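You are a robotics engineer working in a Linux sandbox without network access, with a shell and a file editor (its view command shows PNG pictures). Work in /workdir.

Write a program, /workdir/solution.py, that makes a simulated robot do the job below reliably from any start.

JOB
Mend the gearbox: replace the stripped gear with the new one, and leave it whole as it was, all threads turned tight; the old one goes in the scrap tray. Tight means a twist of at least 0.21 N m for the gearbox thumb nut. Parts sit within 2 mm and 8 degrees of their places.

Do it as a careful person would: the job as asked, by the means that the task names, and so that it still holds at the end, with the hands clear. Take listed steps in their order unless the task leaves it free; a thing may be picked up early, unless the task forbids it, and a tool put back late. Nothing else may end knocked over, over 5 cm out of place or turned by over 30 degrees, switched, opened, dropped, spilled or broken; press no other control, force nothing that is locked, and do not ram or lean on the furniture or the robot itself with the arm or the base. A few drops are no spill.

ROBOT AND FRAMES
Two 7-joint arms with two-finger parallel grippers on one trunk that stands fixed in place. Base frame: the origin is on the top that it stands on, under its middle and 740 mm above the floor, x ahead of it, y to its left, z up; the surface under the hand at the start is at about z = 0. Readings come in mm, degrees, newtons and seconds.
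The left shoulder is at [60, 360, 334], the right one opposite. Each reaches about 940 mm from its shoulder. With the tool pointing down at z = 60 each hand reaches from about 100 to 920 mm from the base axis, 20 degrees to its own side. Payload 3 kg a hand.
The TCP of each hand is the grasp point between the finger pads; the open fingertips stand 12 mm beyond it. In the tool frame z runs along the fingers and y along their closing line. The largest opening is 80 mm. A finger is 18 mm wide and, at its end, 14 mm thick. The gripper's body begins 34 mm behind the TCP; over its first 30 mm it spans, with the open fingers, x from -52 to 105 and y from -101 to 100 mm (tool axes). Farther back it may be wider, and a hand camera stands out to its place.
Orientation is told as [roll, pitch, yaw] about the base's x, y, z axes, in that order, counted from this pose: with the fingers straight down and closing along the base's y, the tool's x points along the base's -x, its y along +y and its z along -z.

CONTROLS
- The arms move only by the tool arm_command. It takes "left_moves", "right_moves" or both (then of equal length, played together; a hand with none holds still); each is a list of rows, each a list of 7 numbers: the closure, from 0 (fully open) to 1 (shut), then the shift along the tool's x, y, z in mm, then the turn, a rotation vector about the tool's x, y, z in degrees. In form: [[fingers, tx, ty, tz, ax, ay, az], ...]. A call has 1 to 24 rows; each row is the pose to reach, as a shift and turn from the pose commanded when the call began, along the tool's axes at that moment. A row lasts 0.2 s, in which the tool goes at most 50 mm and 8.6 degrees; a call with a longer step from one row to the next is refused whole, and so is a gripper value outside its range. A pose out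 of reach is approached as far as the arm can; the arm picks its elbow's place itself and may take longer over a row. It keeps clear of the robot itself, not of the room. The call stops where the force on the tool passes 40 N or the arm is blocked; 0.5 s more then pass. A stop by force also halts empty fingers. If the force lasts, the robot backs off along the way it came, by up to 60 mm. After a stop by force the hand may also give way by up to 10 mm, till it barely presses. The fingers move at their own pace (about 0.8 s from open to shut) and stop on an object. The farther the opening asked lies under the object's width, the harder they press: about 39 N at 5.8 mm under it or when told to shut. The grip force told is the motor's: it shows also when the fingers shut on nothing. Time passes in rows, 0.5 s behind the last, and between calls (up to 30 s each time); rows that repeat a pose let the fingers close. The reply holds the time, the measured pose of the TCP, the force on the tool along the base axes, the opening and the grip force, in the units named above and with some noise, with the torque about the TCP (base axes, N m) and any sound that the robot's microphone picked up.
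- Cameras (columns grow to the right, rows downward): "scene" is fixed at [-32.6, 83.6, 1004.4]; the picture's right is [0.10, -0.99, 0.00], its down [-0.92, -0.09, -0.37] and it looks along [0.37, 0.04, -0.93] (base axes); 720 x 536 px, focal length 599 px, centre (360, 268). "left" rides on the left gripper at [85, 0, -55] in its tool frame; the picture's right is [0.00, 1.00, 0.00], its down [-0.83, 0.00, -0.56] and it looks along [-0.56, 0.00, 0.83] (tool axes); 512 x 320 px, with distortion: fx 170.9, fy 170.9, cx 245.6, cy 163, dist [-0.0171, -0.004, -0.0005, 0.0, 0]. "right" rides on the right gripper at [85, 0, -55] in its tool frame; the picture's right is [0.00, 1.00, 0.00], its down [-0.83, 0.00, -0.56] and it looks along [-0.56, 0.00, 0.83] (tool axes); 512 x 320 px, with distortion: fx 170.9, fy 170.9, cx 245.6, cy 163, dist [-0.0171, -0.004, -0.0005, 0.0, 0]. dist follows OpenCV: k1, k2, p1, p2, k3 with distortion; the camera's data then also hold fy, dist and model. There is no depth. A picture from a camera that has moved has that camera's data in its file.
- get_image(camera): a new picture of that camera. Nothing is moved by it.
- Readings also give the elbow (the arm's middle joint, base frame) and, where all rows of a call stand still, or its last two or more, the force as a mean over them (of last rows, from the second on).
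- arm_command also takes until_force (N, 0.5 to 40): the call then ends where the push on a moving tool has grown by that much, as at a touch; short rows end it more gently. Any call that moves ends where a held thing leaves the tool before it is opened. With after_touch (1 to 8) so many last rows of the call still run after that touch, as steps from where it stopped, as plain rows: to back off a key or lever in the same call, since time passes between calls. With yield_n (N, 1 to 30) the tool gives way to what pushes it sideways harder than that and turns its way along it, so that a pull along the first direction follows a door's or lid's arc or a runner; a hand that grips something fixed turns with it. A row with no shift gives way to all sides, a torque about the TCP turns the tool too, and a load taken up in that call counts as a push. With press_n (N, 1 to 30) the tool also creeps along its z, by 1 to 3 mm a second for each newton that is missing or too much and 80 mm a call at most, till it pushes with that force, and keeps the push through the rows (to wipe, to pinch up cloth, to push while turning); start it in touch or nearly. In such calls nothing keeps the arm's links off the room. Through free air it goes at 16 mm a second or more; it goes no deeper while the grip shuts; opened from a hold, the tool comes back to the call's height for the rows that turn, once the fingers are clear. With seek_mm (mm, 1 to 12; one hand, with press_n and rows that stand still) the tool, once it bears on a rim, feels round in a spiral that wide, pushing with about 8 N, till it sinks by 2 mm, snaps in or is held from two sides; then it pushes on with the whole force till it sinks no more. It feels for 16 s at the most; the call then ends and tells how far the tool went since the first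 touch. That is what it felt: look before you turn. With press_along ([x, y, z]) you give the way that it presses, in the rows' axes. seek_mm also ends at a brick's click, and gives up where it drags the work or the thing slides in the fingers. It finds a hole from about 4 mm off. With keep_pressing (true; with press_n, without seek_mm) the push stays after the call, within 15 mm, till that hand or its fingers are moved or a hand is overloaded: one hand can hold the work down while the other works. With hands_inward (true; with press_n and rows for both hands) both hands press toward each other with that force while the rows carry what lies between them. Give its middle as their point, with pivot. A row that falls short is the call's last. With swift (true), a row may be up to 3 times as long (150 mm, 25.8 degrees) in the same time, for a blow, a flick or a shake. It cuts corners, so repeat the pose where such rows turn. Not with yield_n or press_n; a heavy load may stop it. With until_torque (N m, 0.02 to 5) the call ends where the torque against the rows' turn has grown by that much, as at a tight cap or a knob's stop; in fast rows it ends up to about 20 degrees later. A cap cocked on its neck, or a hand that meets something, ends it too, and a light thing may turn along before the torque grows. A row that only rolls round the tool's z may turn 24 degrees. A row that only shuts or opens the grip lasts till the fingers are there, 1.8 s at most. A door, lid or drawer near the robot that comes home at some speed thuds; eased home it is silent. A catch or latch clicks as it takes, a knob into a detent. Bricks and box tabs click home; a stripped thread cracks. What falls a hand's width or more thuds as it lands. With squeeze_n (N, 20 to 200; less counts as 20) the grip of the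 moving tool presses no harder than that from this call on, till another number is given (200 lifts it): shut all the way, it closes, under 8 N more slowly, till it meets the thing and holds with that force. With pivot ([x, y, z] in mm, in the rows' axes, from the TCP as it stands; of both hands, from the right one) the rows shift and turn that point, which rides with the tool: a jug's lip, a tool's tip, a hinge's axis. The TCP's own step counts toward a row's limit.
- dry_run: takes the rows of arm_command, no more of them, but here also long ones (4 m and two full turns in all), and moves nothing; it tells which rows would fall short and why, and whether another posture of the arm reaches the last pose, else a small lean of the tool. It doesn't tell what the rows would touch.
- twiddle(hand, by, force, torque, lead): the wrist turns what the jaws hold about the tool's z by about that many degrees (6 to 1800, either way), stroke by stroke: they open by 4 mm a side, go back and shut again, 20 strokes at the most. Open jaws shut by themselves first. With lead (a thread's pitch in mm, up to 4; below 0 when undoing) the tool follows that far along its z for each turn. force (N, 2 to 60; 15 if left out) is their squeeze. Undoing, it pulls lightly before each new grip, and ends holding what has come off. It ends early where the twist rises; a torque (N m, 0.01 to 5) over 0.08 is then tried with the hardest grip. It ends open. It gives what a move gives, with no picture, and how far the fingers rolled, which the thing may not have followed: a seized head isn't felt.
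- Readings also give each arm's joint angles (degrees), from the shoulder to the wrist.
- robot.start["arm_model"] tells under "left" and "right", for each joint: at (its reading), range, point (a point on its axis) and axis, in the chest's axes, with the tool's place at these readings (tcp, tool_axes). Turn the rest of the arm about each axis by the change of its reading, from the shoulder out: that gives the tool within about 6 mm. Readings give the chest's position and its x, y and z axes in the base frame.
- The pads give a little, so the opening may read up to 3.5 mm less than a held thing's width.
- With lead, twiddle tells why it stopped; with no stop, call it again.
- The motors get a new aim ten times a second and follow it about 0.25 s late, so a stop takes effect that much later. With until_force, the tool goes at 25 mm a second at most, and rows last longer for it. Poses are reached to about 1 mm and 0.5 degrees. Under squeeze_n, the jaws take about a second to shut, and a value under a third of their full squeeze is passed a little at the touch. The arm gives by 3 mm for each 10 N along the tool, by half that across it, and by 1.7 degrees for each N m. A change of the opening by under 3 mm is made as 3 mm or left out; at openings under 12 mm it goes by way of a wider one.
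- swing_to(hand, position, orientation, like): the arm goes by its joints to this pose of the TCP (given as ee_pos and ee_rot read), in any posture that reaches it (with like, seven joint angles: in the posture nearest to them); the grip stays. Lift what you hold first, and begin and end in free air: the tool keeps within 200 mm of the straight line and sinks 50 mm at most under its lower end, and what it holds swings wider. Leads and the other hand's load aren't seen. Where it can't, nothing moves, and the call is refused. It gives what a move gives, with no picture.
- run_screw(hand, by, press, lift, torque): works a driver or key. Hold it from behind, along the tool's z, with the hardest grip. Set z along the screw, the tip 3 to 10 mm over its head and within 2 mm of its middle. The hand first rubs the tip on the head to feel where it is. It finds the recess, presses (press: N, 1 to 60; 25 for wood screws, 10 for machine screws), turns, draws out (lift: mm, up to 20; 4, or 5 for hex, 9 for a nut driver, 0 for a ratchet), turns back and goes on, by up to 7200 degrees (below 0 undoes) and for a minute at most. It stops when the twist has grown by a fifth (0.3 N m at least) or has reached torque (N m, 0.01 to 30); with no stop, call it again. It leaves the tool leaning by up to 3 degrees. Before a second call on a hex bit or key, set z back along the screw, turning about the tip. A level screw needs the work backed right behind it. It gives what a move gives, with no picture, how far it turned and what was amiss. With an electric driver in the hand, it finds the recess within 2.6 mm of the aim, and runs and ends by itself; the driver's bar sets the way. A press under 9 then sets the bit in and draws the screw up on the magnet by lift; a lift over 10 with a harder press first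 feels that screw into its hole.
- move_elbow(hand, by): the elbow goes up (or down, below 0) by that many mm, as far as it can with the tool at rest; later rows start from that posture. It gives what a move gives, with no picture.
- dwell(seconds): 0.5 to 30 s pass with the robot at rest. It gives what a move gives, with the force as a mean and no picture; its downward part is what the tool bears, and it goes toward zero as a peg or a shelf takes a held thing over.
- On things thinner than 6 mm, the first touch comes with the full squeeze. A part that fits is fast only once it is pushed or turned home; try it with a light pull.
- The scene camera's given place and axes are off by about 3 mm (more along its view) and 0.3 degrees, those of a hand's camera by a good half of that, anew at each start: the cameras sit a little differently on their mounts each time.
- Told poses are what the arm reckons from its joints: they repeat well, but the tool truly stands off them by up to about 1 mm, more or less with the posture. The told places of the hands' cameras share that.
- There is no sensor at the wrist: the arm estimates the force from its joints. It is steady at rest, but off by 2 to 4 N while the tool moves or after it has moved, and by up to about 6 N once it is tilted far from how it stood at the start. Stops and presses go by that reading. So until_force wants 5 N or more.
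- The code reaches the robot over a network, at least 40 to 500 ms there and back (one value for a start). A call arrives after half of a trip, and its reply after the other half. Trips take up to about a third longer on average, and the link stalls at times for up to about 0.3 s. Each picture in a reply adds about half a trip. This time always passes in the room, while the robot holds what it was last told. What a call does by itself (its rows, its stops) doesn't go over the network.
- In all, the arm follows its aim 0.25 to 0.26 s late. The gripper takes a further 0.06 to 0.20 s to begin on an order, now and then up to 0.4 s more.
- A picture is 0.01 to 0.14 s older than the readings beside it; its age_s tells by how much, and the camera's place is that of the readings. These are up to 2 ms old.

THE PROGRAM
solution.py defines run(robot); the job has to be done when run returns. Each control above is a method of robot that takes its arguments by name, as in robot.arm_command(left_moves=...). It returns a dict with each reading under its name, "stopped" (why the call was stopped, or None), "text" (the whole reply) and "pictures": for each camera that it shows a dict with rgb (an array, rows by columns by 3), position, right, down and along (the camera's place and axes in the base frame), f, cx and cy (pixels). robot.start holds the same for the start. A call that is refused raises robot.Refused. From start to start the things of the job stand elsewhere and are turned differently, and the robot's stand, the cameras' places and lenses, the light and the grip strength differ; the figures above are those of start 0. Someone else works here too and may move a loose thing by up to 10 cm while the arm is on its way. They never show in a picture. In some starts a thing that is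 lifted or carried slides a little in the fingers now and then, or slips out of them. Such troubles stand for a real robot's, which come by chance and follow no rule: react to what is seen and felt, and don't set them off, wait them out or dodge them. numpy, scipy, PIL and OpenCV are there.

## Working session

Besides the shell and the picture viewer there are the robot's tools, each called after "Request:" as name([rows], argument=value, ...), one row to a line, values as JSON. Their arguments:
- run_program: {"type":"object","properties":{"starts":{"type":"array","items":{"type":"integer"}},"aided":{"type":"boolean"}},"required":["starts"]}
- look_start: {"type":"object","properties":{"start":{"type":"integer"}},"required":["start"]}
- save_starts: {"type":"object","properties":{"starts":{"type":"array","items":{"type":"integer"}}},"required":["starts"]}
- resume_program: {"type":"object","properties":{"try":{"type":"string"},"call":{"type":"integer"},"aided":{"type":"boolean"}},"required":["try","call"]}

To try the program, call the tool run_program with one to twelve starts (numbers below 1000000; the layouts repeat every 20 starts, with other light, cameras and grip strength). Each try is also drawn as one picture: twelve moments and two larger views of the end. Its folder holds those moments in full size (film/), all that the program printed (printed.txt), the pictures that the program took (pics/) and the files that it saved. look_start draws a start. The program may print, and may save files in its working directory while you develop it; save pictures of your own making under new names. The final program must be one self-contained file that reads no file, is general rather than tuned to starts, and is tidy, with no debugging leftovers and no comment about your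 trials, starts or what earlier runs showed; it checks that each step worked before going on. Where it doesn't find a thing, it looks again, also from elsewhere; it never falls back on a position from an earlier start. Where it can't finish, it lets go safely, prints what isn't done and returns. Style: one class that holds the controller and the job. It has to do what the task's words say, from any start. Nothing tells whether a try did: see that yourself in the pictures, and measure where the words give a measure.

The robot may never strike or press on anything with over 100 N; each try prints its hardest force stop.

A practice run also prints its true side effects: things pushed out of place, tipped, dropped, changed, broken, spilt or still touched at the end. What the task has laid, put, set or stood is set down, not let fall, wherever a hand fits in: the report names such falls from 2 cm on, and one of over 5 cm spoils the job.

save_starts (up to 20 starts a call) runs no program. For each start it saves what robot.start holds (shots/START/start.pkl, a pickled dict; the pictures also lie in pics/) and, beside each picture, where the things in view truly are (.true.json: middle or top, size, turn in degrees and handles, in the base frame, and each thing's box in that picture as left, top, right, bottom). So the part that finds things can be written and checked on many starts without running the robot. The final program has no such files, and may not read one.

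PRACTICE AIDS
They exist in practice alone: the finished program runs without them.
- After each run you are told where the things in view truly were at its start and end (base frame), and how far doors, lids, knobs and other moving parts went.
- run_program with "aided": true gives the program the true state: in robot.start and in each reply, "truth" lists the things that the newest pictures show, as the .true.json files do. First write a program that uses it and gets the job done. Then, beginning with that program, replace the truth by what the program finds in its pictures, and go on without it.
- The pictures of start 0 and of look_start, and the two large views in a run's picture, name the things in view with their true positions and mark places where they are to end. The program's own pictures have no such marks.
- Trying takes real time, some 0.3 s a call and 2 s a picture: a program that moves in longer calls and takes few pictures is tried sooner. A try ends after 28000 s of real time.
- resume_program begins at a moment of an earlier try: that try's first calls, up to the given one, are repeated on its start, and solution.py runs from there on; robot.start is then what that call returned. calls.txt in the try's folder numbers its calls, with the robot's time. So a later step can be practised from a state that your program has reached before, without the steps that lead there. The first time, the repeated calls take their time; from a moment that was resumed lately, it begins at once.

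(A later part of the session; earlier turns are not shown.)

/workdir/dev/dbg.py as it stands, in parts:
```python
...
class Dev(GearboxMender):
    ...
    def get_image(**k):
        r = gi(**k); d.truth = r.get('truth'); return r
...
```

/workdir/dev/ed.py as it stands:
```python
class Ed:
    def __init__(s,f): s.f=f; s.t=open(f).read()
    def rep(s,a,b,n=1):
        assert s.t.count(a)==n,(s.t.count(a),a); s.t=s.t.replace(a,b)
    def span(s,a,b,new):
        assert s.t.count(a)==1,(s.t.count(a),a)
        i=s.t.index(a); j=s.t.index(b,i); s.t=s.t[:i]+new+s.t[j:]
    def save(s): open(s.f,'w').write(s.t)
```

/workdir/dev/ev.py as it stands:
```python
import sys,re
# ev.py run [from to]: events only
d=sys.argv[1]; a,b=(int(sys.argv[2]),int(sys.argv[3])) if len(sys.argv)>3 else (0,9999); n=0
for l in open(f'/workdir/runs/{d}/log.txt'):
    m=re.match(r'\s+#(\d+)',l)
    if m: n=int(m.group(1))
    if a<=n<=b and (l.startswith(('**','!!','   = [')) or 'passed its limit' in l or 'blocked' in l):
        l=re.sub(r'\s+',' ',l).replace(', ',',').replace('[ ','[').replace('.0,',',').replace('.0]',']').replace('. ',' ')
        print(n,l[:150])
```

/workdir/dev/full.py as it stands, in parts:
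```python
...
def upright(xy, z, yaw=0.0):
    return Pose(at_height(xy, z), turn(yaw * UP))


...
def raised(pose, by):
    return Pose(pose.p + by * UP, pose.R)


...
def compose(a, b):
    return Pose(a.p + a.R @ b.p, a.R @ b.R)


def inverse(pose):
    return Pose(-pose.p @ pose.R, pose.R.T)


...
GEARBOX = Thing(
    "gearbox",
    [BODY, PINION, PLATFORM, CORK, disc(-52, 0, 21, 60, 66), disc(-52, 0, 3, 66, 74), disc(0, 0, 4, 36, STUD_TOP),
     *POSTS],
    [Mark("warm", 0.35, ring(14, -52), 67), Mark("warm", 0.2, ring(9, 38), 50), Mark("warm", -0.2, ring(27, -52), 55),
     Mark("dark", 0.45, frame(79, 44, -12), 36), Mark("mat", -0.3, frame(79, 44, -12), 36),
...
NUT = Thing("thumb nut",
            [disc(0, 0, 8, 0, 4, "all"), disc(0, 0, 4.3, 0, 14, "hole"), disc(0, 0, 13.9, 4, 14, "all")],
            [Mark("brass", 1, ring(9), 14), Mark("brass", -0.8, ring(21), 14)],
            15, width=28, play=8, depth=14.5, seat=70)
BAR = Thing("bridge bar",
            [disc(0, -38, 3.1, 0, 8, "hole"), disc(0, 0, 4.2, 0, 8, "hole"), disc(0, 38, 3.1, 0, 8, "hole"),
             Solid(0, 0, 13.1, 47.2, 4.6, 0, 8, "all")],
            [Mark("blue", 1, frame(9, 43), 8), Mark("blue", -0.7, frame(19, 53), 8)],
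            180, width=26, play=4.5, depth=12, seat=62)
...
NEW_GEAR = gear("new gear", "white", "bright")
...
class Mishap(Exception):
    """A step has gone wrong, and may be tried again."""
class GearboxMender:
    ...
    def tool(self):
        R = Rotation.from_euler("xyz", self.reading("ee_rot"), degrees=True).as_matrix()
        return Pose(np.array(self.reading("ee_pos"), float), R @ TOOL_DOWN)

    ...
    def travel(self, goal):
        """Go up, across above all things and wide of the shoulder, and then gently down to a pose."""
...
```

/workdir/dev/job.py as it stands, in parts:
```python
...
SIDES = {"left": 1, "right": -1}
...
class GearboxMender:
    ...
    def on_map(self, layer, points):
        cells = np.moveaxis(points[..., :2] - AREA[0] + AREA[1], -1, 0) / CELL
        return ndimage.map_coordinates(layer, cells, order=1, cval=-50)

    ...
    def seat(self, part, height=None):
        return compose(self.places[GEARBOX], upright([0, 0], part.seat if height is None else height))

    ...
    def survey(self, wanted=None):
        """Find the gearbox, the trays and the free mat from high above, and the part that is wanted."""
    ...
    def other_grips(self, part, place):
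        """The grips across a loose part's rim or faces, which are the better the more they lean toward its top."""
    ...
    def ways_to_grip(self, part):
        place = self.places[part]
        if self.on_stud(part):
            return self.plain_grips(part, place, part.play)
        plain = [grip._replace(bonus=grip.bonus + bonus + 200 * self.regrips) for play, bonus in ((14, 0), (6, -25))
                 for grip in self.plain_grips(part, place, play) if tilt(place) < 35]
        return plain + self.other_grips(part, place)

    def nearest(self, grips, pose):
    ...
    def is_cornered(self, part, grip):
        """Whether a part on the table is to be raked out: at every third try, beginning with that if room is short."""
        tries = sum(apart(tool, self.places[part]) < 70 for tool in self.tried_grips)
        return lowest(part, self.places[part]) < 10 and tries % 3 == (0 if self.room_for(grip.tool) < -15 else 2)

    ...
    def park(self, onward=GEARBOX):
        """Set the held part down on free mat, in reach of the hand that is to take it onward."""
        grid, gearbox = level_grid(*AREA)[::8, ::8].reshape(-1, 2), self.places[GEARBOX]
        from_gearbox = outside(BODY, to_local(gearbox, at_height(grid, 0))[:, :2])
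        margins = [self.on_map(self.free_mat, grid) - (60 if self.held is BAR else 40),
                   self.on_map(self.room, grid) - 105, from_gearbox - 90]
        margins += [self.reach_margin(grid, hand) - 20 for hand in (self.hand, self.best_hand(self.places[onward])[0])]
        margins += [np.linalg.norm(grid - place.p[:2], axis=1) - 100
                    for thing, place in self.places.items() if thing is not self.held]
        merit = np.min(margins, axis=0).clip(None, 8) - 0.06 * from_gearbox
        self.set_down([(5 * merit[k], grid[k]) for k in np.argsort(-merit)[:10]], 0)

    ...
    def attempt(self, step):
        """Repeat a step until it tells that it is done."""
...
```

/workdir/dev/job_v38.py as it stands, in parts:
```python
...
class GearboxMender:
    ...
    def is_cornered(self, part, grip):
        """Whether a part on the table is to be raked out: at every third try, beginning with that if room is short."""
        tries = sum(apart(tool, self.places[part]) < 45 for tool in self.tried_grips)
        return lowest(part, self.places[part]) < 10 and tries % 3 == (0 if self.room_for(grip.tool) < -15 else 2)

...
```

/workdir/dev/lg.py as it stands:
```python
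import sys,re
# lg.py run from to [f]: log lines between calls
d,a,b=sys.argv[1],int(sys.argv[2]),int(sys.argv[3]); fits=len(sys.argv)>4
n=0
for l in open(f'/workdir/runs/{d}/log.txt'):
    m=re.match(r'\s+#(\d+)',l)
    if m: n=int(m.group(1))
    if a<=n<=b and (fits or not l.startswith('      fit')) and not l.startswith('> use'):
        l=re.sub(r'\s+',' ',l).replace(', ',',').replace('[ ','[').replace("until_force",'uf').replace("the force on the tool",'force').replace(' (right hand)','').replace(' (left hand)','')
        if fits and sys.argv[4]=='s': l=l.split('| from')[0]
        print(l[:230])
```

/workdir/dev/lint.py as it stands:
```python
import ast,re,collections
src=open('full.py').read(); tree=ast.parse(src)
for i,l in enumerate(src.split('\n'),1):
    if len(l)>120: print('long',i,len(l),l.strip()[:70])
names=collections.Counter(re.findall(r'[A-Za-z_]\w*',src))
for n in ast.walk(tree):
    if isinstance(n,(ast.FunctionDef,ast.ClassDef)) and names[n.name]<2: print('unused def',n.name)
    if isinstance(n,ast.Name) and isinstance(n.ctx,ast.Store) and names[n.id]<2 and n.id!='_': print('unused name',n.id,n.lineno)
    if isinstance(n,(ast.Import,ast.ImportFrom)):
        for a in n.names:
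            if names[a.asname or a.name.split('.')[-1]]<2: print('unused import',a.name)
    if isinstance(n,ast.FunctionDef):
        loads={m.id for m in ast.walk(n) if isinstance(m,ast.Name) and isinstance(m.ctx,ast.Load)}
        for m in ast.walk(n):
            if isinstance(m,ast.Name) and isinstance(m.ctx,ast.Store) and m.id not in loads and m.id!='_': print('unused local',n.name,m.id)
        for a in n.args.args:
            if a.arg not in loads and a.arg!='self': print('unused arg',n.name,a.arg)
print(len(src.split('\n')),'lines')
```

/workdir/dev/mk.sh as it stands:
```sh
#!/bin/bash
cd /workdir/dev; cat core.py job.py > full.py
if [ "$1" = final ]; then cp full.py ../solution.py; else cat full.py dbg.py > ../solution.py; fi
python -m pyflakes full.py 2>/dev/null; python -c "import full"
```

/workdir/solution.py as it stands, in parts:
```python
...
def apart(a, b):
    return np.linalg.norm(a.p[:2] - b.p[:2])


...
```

Request:
run_program(starts=[134,135,136,137,138,139,140,141,142,143,144,145])

```text
start 134: the program ran to its end; ended at 541 s after 238 calls; force stops 0; side effects: none; picture: runs/041_start134/film.png
truly, at the start (base frame, mm): gearbox body middle [305.0, 0.0, 42.0], turned -90.0 degrees; camera platform middle [305.0, -40.0, 57.0], turned -90.0 degrees; new gear middle [300.0, -215.0, 15.0], turned -90.0 degrees; bridge bar middle [305.0, 12.0, 66.0], turned -90.0 degrees; gearbox thumb nut middle [305.0, 12.0, 77.0], turned -90.0 degrees; stripped gear middle [307.0, 12.0, 51.0], turned -90.0 degrees; pan scrap top [376.0, 244.0, 4.0], turned -125.0 degrees; gearbox leaflet middle [610.0, -21.0, 133.0], turned -88.0 degrees; spares tray middle [335.0, -240.0, 6.0], turned -90.0 degrees; scrap tray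 middle [376.0, 244.0, 15.0], turned -125.0 degrees
truly, at the end (base frame, mm): gearbox body middle [305.0, 0.0, 42.0], turned -90.0 degrees; camera platform middle [305.0, -40.0, 57.0], turned -89.0 degrees; new gear middle [305.0, 12.0, 51.0], turned -76.0 degrees; bridge bar middle [305.0, 12.0, 66.0], turned -90.0 degrees; gearbox thumb nut middle [305.0, 12.0, 77.0], turned -11.0 degrees; stripped gear middle [377.0, 239.0, 15.0], turned -136.0 degrees; pan scrap top [376.0, 244.0, 4.0], turned -125.0 degrees
The gearbox is mended.
t 540.3 calls 238 emax 357.0 twists [-0.03, -0.06, 0.18, 0.28, 0.44, 0.49, 0.52, 0.52]

start 135: the program ran to its end; ended at 503 s after 250 calls; force stops 0; side effects: none; picture: runs/041_start135/film.png
truly, at the start (base frame, mm): gearbox body middle [309.0, 1.0, 42.0], turned -89.0 degrees; camera platform middle [310.0, -39.0, 57.0], turned -89.0 degrees; new gear middle [307.0, -214.0, 15.0], turned -89.0 degrees; bridge bar middle [309.0, 13.0, 66.0], turned -89.0 degrees; gearbox thumb nut middle [309.0, 13.0, 77.0], turned -89.0 degrees; stripped gear middle [311.0, 13.0, 51.0], turned -89.0 degrees; pan scrap top [414.0, 235.0, 4.0], turned -56.0 degrees; scrap tray middle [414.0, 235.0, 15.0], turned -56.0 degrees; gearbox leaflet middle [620.0, 3.0, 133.0], turned -91.0 degrees; spares tray middle [342.0, -238.0, 6.0], turned -89.0 degrees
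truly, at the end (base frame, mm): gearbox body middle [309.0, 1.0, 42.0], turned -89.0 degrees; camera platform middle [310.0, -39.0, 57.0], turned -90.0 degrees; new gear middle [309.0, 13.0, 51.0], turned -73.0 degrees; bridge bar middle [309.0, 13.0, 66.0], turned -89.0 degrees; gearbox thumb nut middle [309.0, 13.0, 77.0], turned 166.0 degrees; stripped gear middle [413.0, 236.0, 15.0], turned -150.0 degrees; pan scrap top [414.0, 235.0, 4.0], turned -56.0 degrees
The gearbox is mended.
t 502.5 calls 250 emax 357.0 twists [0.24, 0.45, 0.31, 0.26, 0.33, 0.64, 0.59, 0.41]

start 136: the program ran to its end; ended at 584 s after 280 calls; force stops 0; side effects: none; picture: runs/041_start136/film.png
truly, at the start (base frame, mm): gearbox body middle [305.0, 100.0, 42.0], turned -90.0 degrees; camera platform middle [305.0, 60.0, 57.0], turned -90.0 degrees; new gear middle [300.0, -115.0, 15.0], turned -90.0 degrees; bridge bar middle [305.0, 112.0, 66.0], turned -90.0 degrees; gearbox thumb nut middle [305.0, 112.0, 77.0], turned -90.0 degrees; stripped gear middle [307.0, 112.0, 51.0], turned -90.0 degrees; pan scrap top [339.0, 365.0, 4.0], turned -92.0 degrees; gearbox leaflet middle [577.0, 55.0, 133.0], turned -85.0 degrees; scrap tray middle [339.0, 365.0, 15.0], turned -92.0 degrees; spares tray middle [335.0, -140.0, 6.0], turned -90.0 degrees
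truly, at the end (base frame, mm): gearbox body middle [305.0, 100.0, 42.0], turned -90.0 degrees; camera platform middle [305.0, 60.0, 57.0], turned -88.0 degrees; new gear middle [305.0, 112.0, 51.0], turned -91.0 degrees; bridge bar middle [305.0, 112.0, 66.0], turned -90.0 degrees; gearbox thumb nut middle [305.0, 112.0, 77.0], turned 167.0 degrees; stripped gear middle [342.0, 361.0, 15.0], turned -136.0 degrees; pan scrap top [339.0, 365.0, 4.0], turned -92.0 degrees
Trying again: the bridge bar is no longer where it was.
Trying again: something is in the way where the bridge bar was to lie.
The gearbox is mended.
t 584.3 calls 280 emax 355.9 twists [0.11, 0.28, 0.18, 0.47, 0.47, 0.65, 0.54, 0.64]

start 137: the program ran to its end; ended at 535 s after 279 calls; force stops 0; side effects: none; picture: runs/041_start137/film.png
truly, at the start (base frame, mm): gearbox body middle [309.0, 16.0, 42.0], turned -118.0 degrees; camera platform middle [290.0, -19.0, 57.0], turned -118.0 degrees; new gear middle [320.0, -243.0, 15.0], turned -90.0 degrees; bridge bar middle [314.0, 27.0, 66.0], turned -118.0 degrees; gearbox thumb nut middle [314.0, 27.0, 77.0], turned -118.0 degrees; stripped gear middle [316.0, 26.0, 51.0], turned -118.0 degrees; gearbox leaflet middle [615.0, 3.0, 133.0], turned -90.0 degrees; spares tray middle [355.0, -268.0, 6.0], turned -90.0 degrees; scrap tray middle [371.0, 270.0, 15.0], turned -80.0 degrees
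truly, at the end (base frame, mm): gearbox body middle [309.0, 16.0, 42.0], turned -118.0 degrees; camera platform middle [290.0, -19.0, 57.0], turned -118.0 degrees; new gear middle [314.0, 27.0, 51.0], turned -103.0 degrees; bridge bar middle [314.0, 27.0, 66.0], turned -118.0 degrees; gearbox thumb nut middle [314.0, 27.0, 77.0], turned 107.0 degrees; stripped gear middle [371.0, 266.0, 15.0], turned -135.0 degrees; pan scrap top [371.0, 270.0, 4.0], turned -80.0 degrees
Trying again: the new gear has slipped out of the fingers.
Trying again: the thumb nut has slipped out of the fingers.
The gearbox is mended.
t 535.5 calls 279 emax 358.0 twists [-0.18, -0.15, -0.06, -0.14, -0.08, 0.33, 0.37, 0.27]

start 138: the program ran to its end; ended at 485 s after 281 calls; force stops 0; side effects: none; picture: runs/041_start138/film.png
truly, at the start (base frame, mm): gearbox body middle [233.0, 29.0, 42.0], turned -113.0 degrees; camera platform middle [218.0, -8.0, 57.0], turned -113.0 degrees; new gear middle [300.0, -215.0, 15.0], turned -90.0 degrees; bridge bar middle [238.0, 40.0, 66.0], turned -113.0 degrees; gearbox thumb nut middle [238.0, 40.0, 77.0], turned -113.0 degrees; stripped gear middle [239.0, 39.0, 51.0], turned -113.0 degrees; pan scrap top [348.0, 245.0, 4.0], turned -112.0 degrees; gearbox leaflet middle [606.0, 11.0, 133.0], turned -93.0 degrees; spares tray middle [335.0, -240.0, 6.0], turned -90.0 degrees; scrap tray middle [348.0, 245.0, 15.0], turned -112.0 degrees
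truly, at the end (base frame, mm): gearbox body middle [233.0, 30.0, 42.0], turned -112.0 degrees; camera platform middle [217.0, -8.0, 57.0], turned -112.0 degrees; new gear middle [237.0, 41.0, 51.0], turned -98.0 degrees; bridge bar middle [237.0, 41.0, 66.0], turned -112.0 degrees; gearbox thumb nut middle [237.0, 41.0, 77.0], turned -103.0 degrees; stripped gear middle [348.0, 241.0, 15.0], turned -135.0 degrees; pan scrap top [348.0, 245.0, 4.0], turned -112.0 degrees
Trying again: the thumb nut has slipped out of the fingers.
The gearbox is mended.
t 484.9 calls 281 emax 357.9 twists [0.35, 0.37, 0.26, 0.2, 0.59, 0.44, 0.47, 0.43]

start 139: the program ran to its end; ended at 551 s after 281 calls; force stops 0; side effects: none; picture: runs/041_start139/film.png
truly, at the start (base frame, mm): gearbox body middle [310.0, 56.0, 42.0], turned -89.0 degrees; camera platform middle [310.0, 16.0, 57.0], turned -89.0 degrees; new gear middle [308.0, -159.0, 15.0], turned -89.0 degrees; bridge bar middle [309.0, 68.0, 66.0], turned -89.0 degrees; gearbox thumb nut middle [309.0, 68.0, 77.0], turned -89.0 degrees; stripped gear middle [311.0, 68.0, 51.0], turned -89.0 degrees; pan scrap top [407.0, 304.0, 4.0], turned -84.0 degrees; gearbox leaflet middle [619.0, 35.0, 133.0], turned -92.0 degrees; scrap tray middle [407.0, 304.0, 15.0], turned -84.0 degrees; spares tray middle [343.0, -183.0, 6.0], turned -89.0 degrees
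truly, at the end (base frame, mm): gearbox body middle [309.0, 57.0, 42.0], turned -89.0 degrees; camera platform middle [310.0, 17.0, 57.0], turned -88.0 degrees; new gear middle [309.0, 69.0, 51.0], turned -75.0 degrees; bridge bar middle [309.0, 69.0, 66.0], turned 91.0 degrees; gearbox thumb nut middle [309.0, 69.0, 77.0], turned 157.0 degrees; stripped gear middle [404.0, 300.0, 15.0], turned 143.0 degrees; pan scrap top [407.0, 305.0, 4.0], turned -84.0 degrees
Trying again: the bridge bar is no longer where it was.
Trying again: the thumb nut has slipped out of the fingers.
The gearbox is mended.
t 551.2 calls 281 emax 356.9 twists [0.0, 0.06, 0.34, 0.31, 0.46, 0.41, 0.52, 0.51]

start 140: the program ran to its end; ended at 445 s after 243 calls; force stops 0; side effects: none; picture: runs/041_start140/film.png
truly, at the start (base frame, mm): gearbox body middle [255.0, 50.0, 42.0], turned -90.0 degrees; camera platform middle [255.0, 10.0, 57.0], turned -90.0 degrees; new gear middle [250.0, -165.0, 15.0], turned -90.0 degrees; bridge bar middle [255.0, 62.0, 66.0], turned -90.0 degrees; gearbox thumb nut middle [255.0, 62.0, 77.0], turned -90.0 degrees; stripped gear middle [257.0, 62.0, 51.0], turned -90.0 degrees; pan scrap top [298.0, 325.0, 4.0], turned -88.0 degrees; gearbox leaflet middle [566.0, 44.0, 133.0], turned -90.0 degrees; spares tray middle [285.0, -190.0, 6.0], turned -90.0 degrees; scrap tray middle [298.0, 325.0, 15.0], turned -88.0 degrees
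truly, at the end (base frame, mm): gearbox body middle [255.0, 50.0, 42.0], turned -90.0 degrees; camera platform middle [255.0, 10.0, 57.0], turned -89.0 degrees; new gear middle [255.0, 62.0, 51.0], turned -61.0 degrees; bridge bar middle [255.0, 62.0, 66.0], turned -90.0 degrees; gearbox thumb nut middle [255.0, 62.0, 77.0], turned 174.0 degrees; stripped gear middle [301.0, 324.0, 15.0], turned -60.0 degrees; pan scrap top [298.0, 325.0, 4.0], turned -88.0 degrees
The gearbox is mended.
t 445.3 calls 243 emax 357.1 twists [-0.11, -0.12, -0.12, 0.11, 0.23, 0.23, 0.33, 0.3]

start 141: the program ran to its end; ended at 487 s after 236 calls; force stops 1, the hardest at 40 N; side effects: none; picture: runs/041_start141/film.png
truly, at the start (base frame, mm): gearbox body middle [312.0, 3.0, 42.0], turned -88.0 degrees; camera platform middle [314.0, -37.0, 57.0], turned -88.0 degrees; new gear middle [314.0, -212.0, 15.0], turned -88.0 degrees; bridge bar middle [312.0, 15.0, 66.0], turned -88.0 degrees; gearbox thumb nut middle [312.0, 15.0, 77.0], turned -88.0 degrees; stripped gear middle [313.0, 15.0, 51.0], turned -88.0 degrees; pan scrap top [386.0, 247.0, 4.0], turned -91.0 degrees; gearbox leaflet middle [580.0, 55.0, 133.0], turned -91.0 degrees; scrap tray middle [386.0, 247.0, 15.0], turned -91.0 degrees; spares tray middle [350.0, -236.0, 6.0], turned -88.0 degrees
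truly, at the end (base frame, mm): gearbox body middle [312.0, 3.0, 42.0], turned -88.0 degrees; camera platform middle [314.0, -37.0, 57.0], turned -88.0 degrees; new gear middle [312.0, 15.0, 51.0], turned -73.0 degrees; bridge bar middle [312.0, 15.0, 66.0], turned -88.0 degrees; gearbox thumb nut middle [312.0, 15.0, 77.0], turned -10.0 degrees; stripped gear middle [388.0, 243.0, 15.0], turned -144.0 degrees; pan scrap top [386.0, 247.0, 4.0], turned -91.0 degrees
The gearbox is mended.
t 487.1 calls 236 emax 360.2 twists [0.23, 0.1, 0.12, 0.16, 0.51, 0.51, 0.51, 0.55]

start 142: the program ran to its end; ended at 492 s after 258 calls; force stops 1, the hardest at 40 N; side effects: none; picture: runs/041_start142/film.png
truly, at the start (base frame, mm): gearbox body middle [305.0, -100.0, 42.0], turned -90.0 degrees; camera platform middle [305.0, -140.0, 57.0], turned -90.0 degrees; new gear middle [300.0, -315.0, 15.0], turned -90.0 degrees; bridge bar middle [305.0, -88.0, 66.0], turned -90.0 degrees; gearbox thumb nut middle [305.0, -88.0, 77.0], turned -90.0 degrees; stripped gear middle [307.0, -88.0, 51.0], turned -90.0 degrees; pan scrap top [333.0, 135.0, 4.0], turned -91.0 degrees; gearbox leaflet middle [552.0, 20.0, 133.0], turned -81.0 degrees; spares tray middle [335.0, -340.0, 6.0], turned -90.0 degrees; scrap tray middle [333.0, 135.0, 15.0], turned -91.0 degrees
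truly, at the end (base frame, mm): gearbox body middle [305.0, -100.0, 42.0], turned -90.0 degrees; camera platform middle [305.0, -140.0, 57.0], turned -89.0 degrees; new gear middle [305.0, -88.0, 51.0], turned -1.0 degrees; bridge bar middle [305.0, -88.0, 66.0], turned -90.0 degrees; gearbox thumb nut middle [305.0, -88.0, 77.0], turned 14.0 degrees; stripped gear middle [332.0, 129.0, 15.0], turned 166.0 degrees; pan scrap top [333.0, 135.0, 4.0], turned -91.0 degrees
Trying again: the bridge bar is no longer where it was.
The gearbox is mended.
t 492.4 calls 258 emax 359.0 twists [-0.29, -0.29, -0.2, -0.23, -0.14, 0.22, 0.36, 0.4]

start 143: the program ran to its end; ended at 564 s after 298 calls; force stops 0; side effects: none; picture: runs/041_start143/film.png
truly, at the start (base frame, mm): gearbox body middle [200.0, 1.0, 42.0], turned -105.0 degrees; camera platform middle [189.0, -37.0, 57.0], turned -105.0 degrees; new gear middle [250.0, -265.0, 15.0], turned -90.0 degrees; bridge bar middle [203.0, 13.0, 66.0], turned -105.0 degrees; gearbox thumb nut middle [203.0, 13.0, 77.0], turned -105.0 degrees; stripped gear middle [204.0, 12.0, 51.0], turned -105.0 degrees; pan scrap top [286.0, 199.0, 4.0], turned -96.0 degrees; gearbox leaflet middle [538.0, 5.0, 133.0], turned -95.0 degrees; spares tray middle [285.0, -290.0, 6.0], turned -90.0 degrees; scrap tray middle [286.0, 199.0, 15.0], turned -96.0 degrees
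truly, at the end (base frame, mm): gearbox body middle [199.0, 2.0, 42.0], turned -105.0 degrees; camera platform middle [189.0, -37.0, 57.0], turned -105.0 degrees; new gear middle [203.0, 14.0, 51.0], turned -60.0 degrees; bridge bar middle [202.0, 14.0, 66.0], turned -104.0 degrees; gearbox thumb nut middle [202.0, 14.0, 77.0], turned 117.0 degrees; stripped gear middle [287.0, 192.0, 15.0], turned -136.0 degrees; pan scrap top [286.0, 199.0, 4.0], turned -96.0 degrees
Trying again: the new gear is no longer where it was.
Trying again: the thumb nut has slipped out of the fingers.
The gearbox is mended.
t 563.5 calls 298 emax 360.3 twists [0.49, 0.24, 0.15, 0.28, 0.38, 0.59, 0.42, 0.43]

start 144: the program ran to its end; ended at 505 s after 242 calls; force stops 0; side effects: none; picture: runs/041_start144/film.png
truly, at the start (base frame, mm): gearbox body middle [310.0, -142.0, 42.0], turned -81.0 degrees; camera platform middle [316.0, -182.0, 57.0], turned -81.0 degrees; new gear middle [339.0, -355.0, 15.0], turned -81.0 degrees; bridge bar middle [308.0, -131.0, 66.0], turned -81.0 degrees; gearbox thumb nut middle [308.0, -131.0, 77.0], turned -81.0 degrees; stripped gear middle [310.0, -130.0, 51.0], turned -81.0 degrees; pan scrap top [344.0, 127.0, 4.0], turned -108.0 degrees; gearbox leaflet middle [545.0, -18.0, 133.0], turned -91.0 degrees; scrap tray middle [344.0, 127.0, 15.0], turned -108.0 degrees; spares tray middle [377.0, -375.0, 6.0], turned -81.0 degrees
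truly, at the end (base frame, mm): gearbox body middle [310.0, -142.0, 42.0], turned -81.0 degrees; camera platform middle [316.0, -182.0, 57.0], turned -79.0 degrees; new gear middle [308.0, -130.0, 51.0], turned -52.0 degrees; bridge bar middle [308.0, -130.0, 66.0], turned -81.0 degrees; gearbox thumb nut middle [308.0, -130.0, 77.0], turned 27.0 degrees; stripped gear middle [345.0, 127.0, 15.0], turned -134.0 degrees; pan scrap top [344.0, 127.0, 4.0], turned -108.0 degrees
The gearbox is mended.
t 504.5 calls 242 emax 357.9 twists [0.03, -0.22, 0.06, 0.12, 0.27, 0.18, 0.59, 0.58]

start 145: the program ran to its end; ended at 467 s after 242 calls; force stops 0; side effects: none; picture: runs/041_start145/film.png
truly, at the start (base frame, mm): gearbox body middle [305.0, 0.0, 42.0], turned -90.0 degrees; camera platform middle [305.0, -40.0, 57.0], turned -90.0 degrees; new gear middle [300.0, -215.0, 15.0], turned -90.0 degrees; bridge bar middle [305.0, 12.0, 66.0], turned -90.0 degrees; gearbox thumb nut middle [305.0, 12.0, 77.0], turned -90.0 degrees; stripped gear middle [307.0, 12.0, 51.0], turned -90.0 degrees; pan scrap top [365.0, 228.0, 4.0], turned -90.0 degrees; gearbox leaflet middle [575.0, 66.0, 133.0], turned -82.0 degrees; scrap tray middle [365.0, 228.0, 15.0], turned -90.0 degrees; spares tray middle [335.0, -240.0, 6.0], turned -90.0 degrees
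truly, at the end (base frame, mm): gearbox body middle [305.0, 0.0, 42.0], turned -90.0 degrees; camera platform middle [305.0, -40.0, 57.0], turned -91.0 degrees; new gear middle [305.0, 12.0, 51.0], turned -74.0 degrees; bridge bar middle [305.0, 12.0, 66.0], turned -90.0 degrees; gearbox thumb nut middle [305.0, 12.0, 77.0], turned -12.0 degrees; stripped gear middle [366.0, 225.0, 15.0], turned -135.0 degrees; pan scrap top [365.0, 228.0, 4.0], turned -90.0 degrees
The gearbox is mended.
t 467.3 calls 242 emax 357.0 twists [0.01, 0.08, 0.11, 0.26, 0.41, 0.46, 0.54, 0.33]
```

```bash
cd /workdir; echo 139; python dev/ev.py 041_start139 | grep -v "play 8" | sed -n 3,22p | cut -c1-110; for r in 141 142; do echo $r; n=$(grep -m1 "passed its limit" runs/041_start$r/log.txt | grep -o "#[0-9]*" | head -1 | tr -d '#'); python dev/lg.py 041_start$r $((n-3)) $((n+1)) | cut -c1-200; done; echo 136; n=$(grep -B8 -m1 "MISHAP something is in the way" runs/041_start136/log.txt | grep -o "^   #[0-9]*" | tail -1 | tr -d '# '); python dev/ev.py 041_start136 $((n-35)) $((n+20)) | cut -c1-110;  python dev/lg.py 041_start136 $((n-5)) $((n-1)) | cut -c1-200
```

```text
139
57  = [309.8 68.2 62.9] yaw 91.0 tilt 0.0 mid [309.8 68.2 66.9] TRUE [] 
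57  = [309.8 68.2 74.9] turn -71 lean [0 0.] play 4.5 w 26 bonus 150 strain 8 of 2 
65  = [170 -20 11.6] turn -84 lean [0 0.] play 4.5 w 25 bonus 52 strain 22 of 240 
71  = [170.4 -19.5 0.6] yaw 89.6 tilt 0.6 mid [170.5 -19.5 4.6] TRUE [] 
73  = [310 67.9 40.1] yaw 91.3 tilt 0.0 mid [310 67.9 51.1] TRUE [] 
73  = [310 67.9 64.1] turn 50 lean [-0 0.] play 7 w 24 bonus 0 strain 3 of 24 
84  = [405 300 27.5] turn -74 lean [0 0.] play 7 w 23 bonus 0 strain 12 of 24 
90  = [405.5 300.8 2.9] yaw 82.6 tilt 0.5 mid [405.4 300.8 13.9] TRUE [] 
100  = [308.2 -158.8 2.9] yaw 1.1 tilt 0.5 mid [308.2 -158.7 13.9] TRUE [] 
100  = [308.1 -158.7 26.9] turn 3 lean [-0.4 0.1] play 14 w 24 bonus 0 strain 0 of 2160 
108  = [309.6 68.3 63.4] turn 3 lean [0 -0.] play 7 w 24 bonus 0 strain 0 of 24 
116  = [309.4 68.8 40 ] yaw 30.1 tilt 0.0 mid [309.4 68.8 51 ] TRUE [] 
118  = [169.9 -19.2 0.3] yaw 89.8 tilt 0.5 mid [169.9 -19.2 4.3] TRUE [] 
118  = [169.9 -19.3 12.3] turn 86 lean [0.2 0.5] play 14 w 26 bonus 150 strain 23 of 844 
122 !! MISHAP the bridge bar is no longer where it was 
136  = [118.3 28.5 0.6] yaw 90.5 tilt 0.6 mid [118.3 28.5 4.6] TRUE [] 
136  = [118.3 28.6 12.6] turn -88 lean [0.1 0.6] play 14 w 26 bonus 0 strain 25 of 844 
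147  = [309.9 68.8 75 ] turn 62 lean [0 0.] play 4.5 w 26 bonus 150 strain 4 of 2 
159  = [309.5 68.6 62.2] yaw 91.5 tilt 0.0 mid [309.5 68.6 66.2] TRUE [] 
163  = [269.8 240.1 0.8] yaw -150.0 tilt 0.7 mid [269.8 240.2 7.8] TRUE [] 
141
 #224 t472 r n1 [312.6 15.6 83.8] [0.1,0.4,146.2] F [2.2,-0.7,-0.7] Tz 0.1 w 36.3 Ey -276 lat -73 
 #225 t473 r n1 [312.6 15.5 83.8] [0.1,0.4,143.2] F [0.7,0.7,0.6] Tz 0.12 w 36.3 Ey -275 lat -72 
 #226 t474 r n1 [312.9 15.3 84.6] [0.1,0.4,140.0] F [1.8,-1.4,-0.5] Tz 0.16 w 36.3 Ey -274 lat -71 
 #227 t475 r n1 [312.4 15.1 84.5] [0.2,0.4,140.1] F [1.0,-0.2,0.5] Tz 0.27 w 26.3 Ey -274 lat -71 stopped in row 1: force passed its limit at 40 N (the readings are from after the stop) 
 #228 t476 r n1 [312.2 15.1 84.2] [0.1,0.3,130.7] F [0.3,-1.2,-0.1] Tz 0.51 w 26.3 Ey -272 lat -66 
142
 #157 look right w 24.8 tcp [270.5,-88.1,109.9] 
> measure_grasp 
 grasp [-34.3 -0. 13.9] [0. -0. -0.] 
 #158 t333 r n1 [269.9 -89.7 101.9] [0.3,-0.2,-0.2] F [2.1,-0.2,1.3] Tz -0.15 w 24.8 Ey -309 lat -2 
 #159 t334 r n1 [270.5 -88.6 101.6] [-0.2,0.0,-0.2] F [2.6,-0.2,1.4] Tz -0.26 w 24.8 Ey -307 lat -2 
 #160 t338 r n20 {'uf': 7} [270.5 -88.2 76.7] [-0.2,0.0,-0.2] F [-0.1,-0.4,1.5] Tz -0.16 w 24.8 Ey -279 lat 2 stopped in row 20: force passed its limit at 40 N (the readings are from after the stop) 
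 #161 t339 r n1 [270.4 -88.2 76.6] [-0.2,0.0,-0.2] F [0.3,-0.8,1.1] Tz -0.13 w 30.7 Ey -279 lat 2 
> bring bridge bar gearbox 
> locate bridge bar 
136
118  = [305.1 111.6 40.8] yaw 149.2 tilt 0.0 mid [305.1 111.6 51.8] TRUE [] 
120  = [169.7 80.7 0.6] yaw 89.8 tilt 0.5 mid [169.7 80.8 4.6] TRUE [] 
120  = [169.8 80.8 12.6] turn -88 lean [0.1 -0.4] play 14 w 26 bonus 150 strain 26 of 844 
124 !! MISHAP the bridge bar is no longer where it was 
137  = [111.4 90.9 0.4] yaw 90.3 tilt 1.4 mid [111.4 90.8 4.4] TRUE [] 
137  = [129.9 90.8 15.2] turn 87 lean [-8 -1.4] play 14 w 26 bonus -121 strain 28 of 844 
147  = [310 260 24.2] turn 25 lean [0 0.] play 4.5 w 25 bonus -103 strain 1 of 1200 
151 !! MISHAP something is in the way where the bridge bar was to lie 
151  = [410 -320 15.2] turn 146 lean [-8 0.] play 4.5 w 25 bonus 6 strain 58 of 1200 
163  = [390.1 -315.2 0.4] yaw 75.1 tilt 1.1 mid [390.1 -315.3 4.4] TRUE [] 
163  = [390.1 -315.5 12.4] turn -35 lean [0.3 1 ] play 14 w 26 bonus 350 strain 2 of 844 
171  = [303.8 111.6 73.9] turn -75 lean [-0 -0.] play 4.5 w 26 bonus 150 strain 12 of 2 
 #146 t322 r n1 [129.9 91. 15.3] [-0.4,-8.4,-179.4] F [0.8,0.8,-0.3] Tz 0.32 w 24.9 Ey -179 lat -114 
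> lift 
 #147 t324 r n6 {'uf': 12} [130.3 91. 29.8] [-0.4,-8.4,-179.4] F [1.6,-0.3,-1.6] Tz 0.21 w 24.9 Ey -189 lat -112 
 grasp [-16.2 0.2 17.4] [-0. -12.9 179.5] 
> fit_on 
> park 
> set_down 
 = [310. 260. 24.2] turn 25 lean [0. 0.] play 4.5 w 25 bonus -103 strain 1 of 1200 
 #148 t329 r n14 [309.6 259.9 118.8] [0.3,0.3,104.7] F [0.4,-0.9,-0.9] Tz 0.07 w 24.9 Ey -147 lat -55 
 #149 t333 r n17 {'uf': 10} [311. 260.3 42.2] [0.1,-0.1,104.8] F [0.2,0.1,1.0] Tz 0.19 w 24.9 Ey -124 lat -58 stopped in row 17: force changed by as much as was asked 
> survey 
 #150 t337 r n18 [348.9 -48.5 332.9] [-0.3,19.8,0.0] F [0.5,0.3,-0.3] Tz 0.18 w 24.9 Ey -341 lat 12 
```

```bash
cd /workdir/dev; cat > /tmp/edit.py <<'EOF'
from ed import Ed
e=Ed('job.py')
e.rep('''        return plain + self.other_grips(part, place)
''','''        if part is BAR and not self.regrips:  # taken end for end, it will not count as held square
            plain = [grip._replace(grasp=compose(inverse(grip.tool), place)) for grip in plain]
        return plain + self.other_grips(part, place)
''')
e.save()
EOF
PYTHONPATH=. python /tmp/edit.py; ./mk.sh; cd ..; python dev/lg.py 041_start139 121 125 | cut -c1-120; sed -n 121,127p runs/041_start139/calls.txt | cut -c1-100
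cat > dev/inj4.py <<'EOF'


# ---- drill: resumed with the bar by the table's edge
class Inj(Dev):
    def __init__(self, robot):
        class R:
            start = dict(robot.start, pictures={h: robot.get_image(camera=h)['pictures'][h] for h in SIDES})
        super().__init__(R); self.robot = robot
    def mend(self):
        self.hand = min(SIDES, key=lambda h: self.readings[h + '_ee_pos'][2]); self.openings[self.hand] = 40
        self.survey()
        self.places.update({BAR: upright([118, 28], 0, 90), NUT: upright([270, 240], 0), NEW_GEAR: self.seat(NEW_GEAR)})
        print(self.attempt(partial(self.bring, BAR, GEARBOX, self.is_seated, self.fit_on)))
DEV = Inj
EOF
cat dev/full.py dev/dbg.py dev/inj4.py > solution.py
```

```text
 #121 t250 l n17 {'uf': 14} [170.2 -19.3 36.5] [0.6,0.4,-0.3] F [-0.5,0.7,-0.3] Tz 0.06 w 40.4 Ey 210 lat 47 
 #122 look left w 40.4 tcp [170.2,-19.3,36.5] 
!! MISHAP the bridge bar is no longer where it was 
 #123 t251 l n4 [169.9 -19.1 49.4] [0.6,0.3,-0.3] F [0.1,-0.5,-0.1] Tz -0.14 w 40.4 Ey 222 lat 45 
> bring bridge bar gearbox 
> locate bridge bar 
 #124 t255 l n14 [172.1 -44. 119.1] [-0.2,0.3,-86.2] F [-0.7,-0.2,-0.6] Tz 0.04 w 40.4 Ey 267 lat 18 
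 #125 look left w 40.4 tcp [172.1,-44.0,119.1] 
121 249.7 s arm_command
122 249.8 s get_image
123 251.4 s arm_command
124 254.8 s arm_command
125 254.8 s get_image
126 257.2 s arm_command
127 257.3 s get_image
```

Request:
resume_program(try="041_start139", call=124)

```text
start 139: the program ran to its end; ended at 341 s after 46 calls; force stops 0; side effects: none; picture: runs/042_start139/film.png
truly, at the start (base frame, mm): gearbox body middle [310.0, 56.0, 42.0], turned -89.0 degrees; camera platform middle [310.0, 16.0, 57.0], turned -89.0 degrees; new gear middle [308.0, -159.0, 15.0], turned -89.0 degrees; bridge bar middle [309.0, 68.0, 66.0], turned -89.0 degrees; gearbox thumb nut middle [309.0, 68.0, 77.0], turned -89.0 degrees; stripped gear middle [311.0, 68.0, 51.0], turned -89.0 degrees; pan scrap top [407.0, 304.0, 4.0], turned -84.0 degrees; gearbox leaflet middle [619.0, 35.0, 133.0], turned -92.0 degrees; scrap tray middle [407.0, 304.0, 15.0], turned -84.0 degrees; spares tray middle [343.0, -183.0, 6.0], turned -89.0 degrees
truly, at the end (base frame, mm): gearbox body middle [310.0, 57.0, 42.0], turned -89.0 degrees; camera platform middle [310.0, 17.0, 57.0], turned -89.0 degrees; new gear middle [309.0, 69.0, 51.0], turned -75.0 degrees; bridge bar middle [309.0, 69.0, 66.0], turned 91.0 degrees; gearbox thumb nut middle [269.0, 241.0, 7.0], turned -44.0 degrees; stripped gear middle [404.0, 300.0, 15.0], turned 143.0 degrees; pan scrap top [407.0, 305.0, 4.0], turned -84.0 degrees; spares tray middle [343.0, -183.0, 6.0], turned -89.0 degrees; gearbox leaflet middle [619.0, 35.0, 133.0], turned -92.0 degrees; scrap tray middle [407.0, 305.0, 15.0], turned -84.0 degrees
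True
t 340.9 calls 44 emax 331.8 twists []
```

```bash
cd /workdir; python dev/ev.py 042_start139 | cut -c1-120
```

```text
10  = [118.1 28.9 0.8] yaw 90.8 tilt 1.0 mid [118.1 28.9 4.8] TRUE [] 
10  = [117.9 28.8 12.8] turn -87 lean [1 -0.3] play 14 w 26 bonus 0 strain 25 of 844 
18  = [170 -80 13.5] turn -77 lean [0 0.] play 4.5 w 25 bonus 79 strain 14 of 240 
24  = [170.6 -80.1 0.2] yaw 105.3 tilt 0.4 mid [170.6 -80.1 4.2] TRUE [] 
24  = [170.5 -80.2 12.2] turn -77 lean [0.3 -0.2] play 14 w 26 bonus 200 strain 14 of 844 
32  = [309 68.7 74.3] turn 63 lean [0 0.] play 4.5 w 26 bonus 150 strain 4 of 2 
44  = [309.4 68.6 62.3] yaw 91.2 tilt 0.0 mid [309.4 68.6 66.3] TRUE [] 
```

```bash
cd /workdir/dev; cat > /tmp/edit.py <<'EOF'
from ed import Ed
e=Ed('job.py')
e.rep('self.on_map(self.room, grid) - 105, from_gearbox - 90]','self.on_map(self.room, grid) - (145 if self.regrips else 105), from_gearbox - 90]')
e.save()
EOF
PYTHONPATH=. python /tmp/edit.py; ./mk.sh; cd ..; cat dev/full.py dev/dbg.py dev/inj4.py > solution.py
```

```text
(no output)
```

Request:
resume_program(try="041_start139", call=124)

```text
start 139: the program ran to its end; ended at 337 s after 46 calls; force stops 0; side effects: none; picture: runs/043_start139/film.png
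truly, at the start (base frame, mm): gearbox body middle [310.0, 56.0, 42.0], turned -89.0 degrees; camera platform middle [310.0, 16.0, 57.0], turned -89.0 degrees; new gear middle [308.0, -159.0, 15.0], turned -89.0 degrees; bridge bar middle [309.0, 68.0, 66.0], turned -89.0 degrees; gearbox thumb nut middle [309.0, 68.0, 77.0], turned -89.0 degrees; stripped gear middle [311.0, 68.0, 51.0], turned -89.0 degrees; pan scrap top [407.0, 304.0, 4.0], turned -84.0 degrees; gearbox leaflet middle [619.0, 35.0, 133.0], turned -92.0 degrees; scrap tray middle [407.0, 304.0, 15.0], turned -84.0 degrees; spares tray middle [343.0, -183.0, 6.0], turned -89.0 degrees
truly, at the end (base frame, mm): gearbox body middle [310.0, 57.0, 42.0], turned -89.0 degrees; camera platform middle [310.0, 17.0, 57.0], turned -88.0 degrees; new gear middle [309.0, 69.0, 51.0], turned -75.0 degrees; bridge bar middle [309.0, 69.0, 66.0], turned 91.0 degrees; gearbox thumb nut middle [269.0, 241.0, 7.0], turned -44.0 degrees; stripped gear middle [404.0, 300.0, 15.0], turned 143.0 degrees; pan scrap top [407.0, 305.0, 4.0], turned -84.0 degrees; spares tray middle [343.0, -183.0, 6.0], turned -89.0 degrees; gearbox leaflet middle [619.0, 35.0, 133.0], turned -92.0 degrees; scrap tray middle [407.0, 305.0, 15.0], turned -84.0 degrees
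True
t 337.2 calls 44 emax 331.9 twists []
```

```bash
cd /workdir; python dev/ev.py 043_start139 | cut -c1-120
```

```text
10  = [118.2 28.9 0.8] yaw 90.8 tilt 0.8 mid [118.2 28.9 4.8] TRUE [] 
10  = [118.1 28.9 12.8] turn -87 lean [0.8 -0.1] play 14 w 26 bonus 0 strain 25 of 884 
19  = [190 -80 12.9] turn -64 lean [0 0.] play 4.5 w 25 bonus -23 strain 4 of 240 
25  = [190.1 -81.1 -0 ] yaw 120.1 tilt 0.8 mid [190.1 -81.2 4 ] TRUE [] 
25  = [190 -81.3 12 ] turn -64 lean [0.7 -0.4] play 14 w 26 bonus 200 strain 4 of 844 
33  = [309.3 69 74.4] turn 62 lean [0 -0.] play 4.5 w 26 bonus 150 strain 4 of 2 
44  = [309.2 69 62.3] yaw 91.2 tilt 0.0 mid [309.2 69 66.3] TRUE [] 
```

```bash
cd /workdir/dev; cp job_v38.py job.py; cat > /tmp/edit.py <<'EOF'
from ed import Ed
e=Ed('job.py')
e.rep('apart(tool, self.places[part]) < 45 for tool','apart(tool, self.places[part]) < 70 for tool')
e.save()
EOF
PYTHONPATH=. python /tmp/edit.py; cp job.py job_v41.py; ./mk.sh final; python lint.py; cd ..; diff <(cat dev/core_v38.py dev/job_v41.py) solution.py && echo same; grep -n -i -E "open\(|pickle|debug|trial|earlier|start [0-9]|TODO|print\(|import |sleep|truth" solution.py; awk 'length>120' solution.py | wc -l; grep -n "^class " solution.py; grep -n "#" solution.py | grep -v -- "-----" | cut -c1-170
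```

```text
unused local likely_places score
unused local likely_places score
unused def __init__
1428 lines
same
6:from collections import namedtuple
7:from dataclasses import dataclass, replace
8:from functools import partial
9:from itertools import product
11:import cv2
12:import numpy as np
13:from scipy import ndimage
14:from scipy.spatial.transform import Rotation
1389:                print(f"Trying again: {mishap}.")
1404:            print(f"Giving up: {mishap}.")
1423:        print(f"Not done: {'; '.join(to_do)}." if to_do else "The gearbox is mended.")
0
126:class Thing:
603:class Mishap(Exception):
607:class GearboxMender:
117:# An upright block with rounded corners. edges names what is traced of its top face: "none", "all",
118:# "far" (where no side shows), "bright" (lighter than its surround) or "hole" (darker).
119:# The face itself lies higher than these edges by crown.
121:# Points at one height that show a colour (weight above 0) or must not show it (below 0).
130:    period: float       # the turn that leaves it looking the same
131:    width: float = 0    # between the fingers
132:    play: float = 0     # by which they open beyond that on the gearbox
133:    depth: float = 0    # of its foot under the grasp point
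134:    seat: float = 0     # height of its foot in the whole gearbox
284:FINGER = [(13, -1, 16), (-7, -1, 19), (-26, 10, 38)]  # along the tool's z: inner and outer face
554:GATE = np.array([350.0, 0.0, 170.0])  # between the shoulders: here an arm rises or comes down
556:# Where the hands meet to pass a part over, and how they stand there: face to face, with crossed fingers.
562:GRIP_AXES = np.array([[0.0, 1, 0], [1, 0, 0], [0, 0, -1]])  # of a part held upright, in the tool's frame
565:RAKE, RAKE_LENGTH = 16.0, 60.0  # the opening of the fingers and their way
567:TIGHT, TIGHT_ENOUGH = 0.36, 0.27  # N m
570:# Points on the palm, the camera and the wrist, in the tool's frame.
575:# A tool pose, the pose and the width that a part has in the fingers there, by how much more they
576:# open on the way, and how welcome all that is.
621:        self.in_doubt = False  # whether the part at hand may have tumbled
622:        self.regrips = 0       # how often it was set down again for want of a square grip
736:        # A repeated pose keeps the arm from cutting the corner there.
853:        # Tall things are those that are wider than any part and reach to the border of the map.
1258:        # A part that catches stays 5 mm high on the stud's top, or 10 mm on the pins or the other gears.
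```

```bash
cd /workdir; cat > dev/inj5.py <<'EOF'


# ---- drill: nothing can be put down; the program has to give up safely
MAXM = 99
ATTEMPTS = 3
class Inj(Dev):
    def __init__(self, robot):
        class R:
            start = dict(robot.start, pictures={h: robot.get_image(camera=h)['pictures'][h] for h in SIDES})
        super().__init__(R); self.robot = robot
    def find_things(self):
        self.hand = min(SIDES, key=lambda h: self.readings[h + '_ee_pos'][2]); self.openings[self.hand] = 40
        self.survey()
        self.places.update({BAR: upright([118, 28], 0, 90), NUT: upright([270, 240], 0), NEW_GEAR: self.seat(NEW_GEAR)})
        return True
    def is_aside(self, part): return False
    def set_down(self, spots, floor):
        self.travel(raised(self.tool(), 100 - self.tool().p[2])); raise Mishap('drill')
DEV = Inj
EOF
cat dev/full.py dev/dbg.py dev/inj5.py > solution.py
```

```text
(no output)
```

Request:
resume_program(try="041_start139", call=124)

```text
start 139: the program ran to its end; ended at 325 s after 41 calls; force stops 0; side effects: none; picture: runs/044_start139/film.png
truly, at the start (base frame, mm): gearbox body middle [310.0, 56.0, 42.0], turned -89.0 degrees; camera platform middle [310.0, 16.0, 57.0], turned -89.0 degrees; new gear middle [308.0, -159.0, 15.0], turned -89.0 degrees; bridge bar middle [309.0, 68.0, 66.0], turned -89.0 degrees; gearbox thumb nut middle [309.0, 68.0, 77.0], turned -89.0 degrees; stripped gear middle [311.0, 68.0, 51.0], turned -89.0 degrees; pan scrap top [407.0, 304.0, 4.0], turned -84.0 degrees; gearbox leaflet middle [619.0, 35.0, 133.0], turned -92.0 degrees; scrap tray middle [407.0, 304.0, 15.0], turned -84.0 degrees; spares tray middle [343.0, -183.0, 6.0], turned -89.0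 degrees
truly, at the end (base frame, mm): gearbox body middle [310.0, 57.0, 42.0], turned -89.0 degrees; camera platform middle [310.0, 17.0, 57.0], turned -89.0 degrees; new gear middle [309.0, 69.0, 51.0], turned -75.0 degrees; bridge bar middle [118.0, 28.0, 4.0], turned -90.0 degrees; gearbox thumb nut middle [269.0, 241.0, 7.0], turned -44.0 degrees; stripped gear middle [404.0, 300.0, 15.0], turned 143.0 degrees; pan scrap top [407.0, 305.0, 4.0], turned -84.0 degrees
Trying again: drill.
Trying again: drill.
Trying again: drill.
Trying again: drill.
Trying again: drill.
Trying again: drill.
Not done: take off the thumb nut; take off the bridge bar; scrap the stripped gear; fit the new gear; put the bridge bar back; put the thumb nut back and turn it tight; take the hand clear.
t 324.9 calls 39 emax 358.0 twists []
```

```bash
cd /workdir; python dev/lg.py 044_start139 24 60 | grep "^ #" | tail -7 | cut -c1-170; dev/mk.sh final; cmp solution.py dev/full.py && echo final-built
```

```text
 #33 t311 r n4 [269.3 240.1 112.2] [0.2,0.3,120.1] F [-0.7,-1.6,-0.3] Tz 0.09 w 26.4 Ey -159 lat -67 
 #34 t312 r n3 [269.1 240.1 120. ] [0.2,0.3,120.1] F [-1.2,-1.7,-0.1] Tz 0.07 w 26.4 Ey -162 lat -67 
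 #35 t314 r n5 {'uf': 14} [269.8 240.2 99.8] [0.2,0.3,120.1] F [-1.3,-0.6,-0.2] Tz 0.18 w 26.4 Ey -155 lat -68 
 #36 t318 r n20 {'uf': 10} [269. 240.4 14.9] [0.2,0.3,120.1] F [0.1,-1.1,1.9] Tz 0.07 w 26.4 Ey -124 lat -72 stopped in row 19: force changed by as much as was asked 
 #37 t319 r n1 [269. 240.4 14.8] [0.2,0.3,120.1] F [0.3,-0.8,1.0] Tz 0.06 w 35.4 Ey -124 lat -72 
 #38 t322 r n12 [351.6 0.2 169.8] [0.1,-0.3,63.1] F [0.6,-0.8,1.0] Tz 0.2 w 35.4 Ey -292 lat -4 
 #39 t325 r swing_to [540. -330.1 570.1] [-0.1,-0.2,0.1] F [-0.4,-1.1,0.3] Tz 0.2 w 35.4 Ey -361 lat -2 
final-built
```

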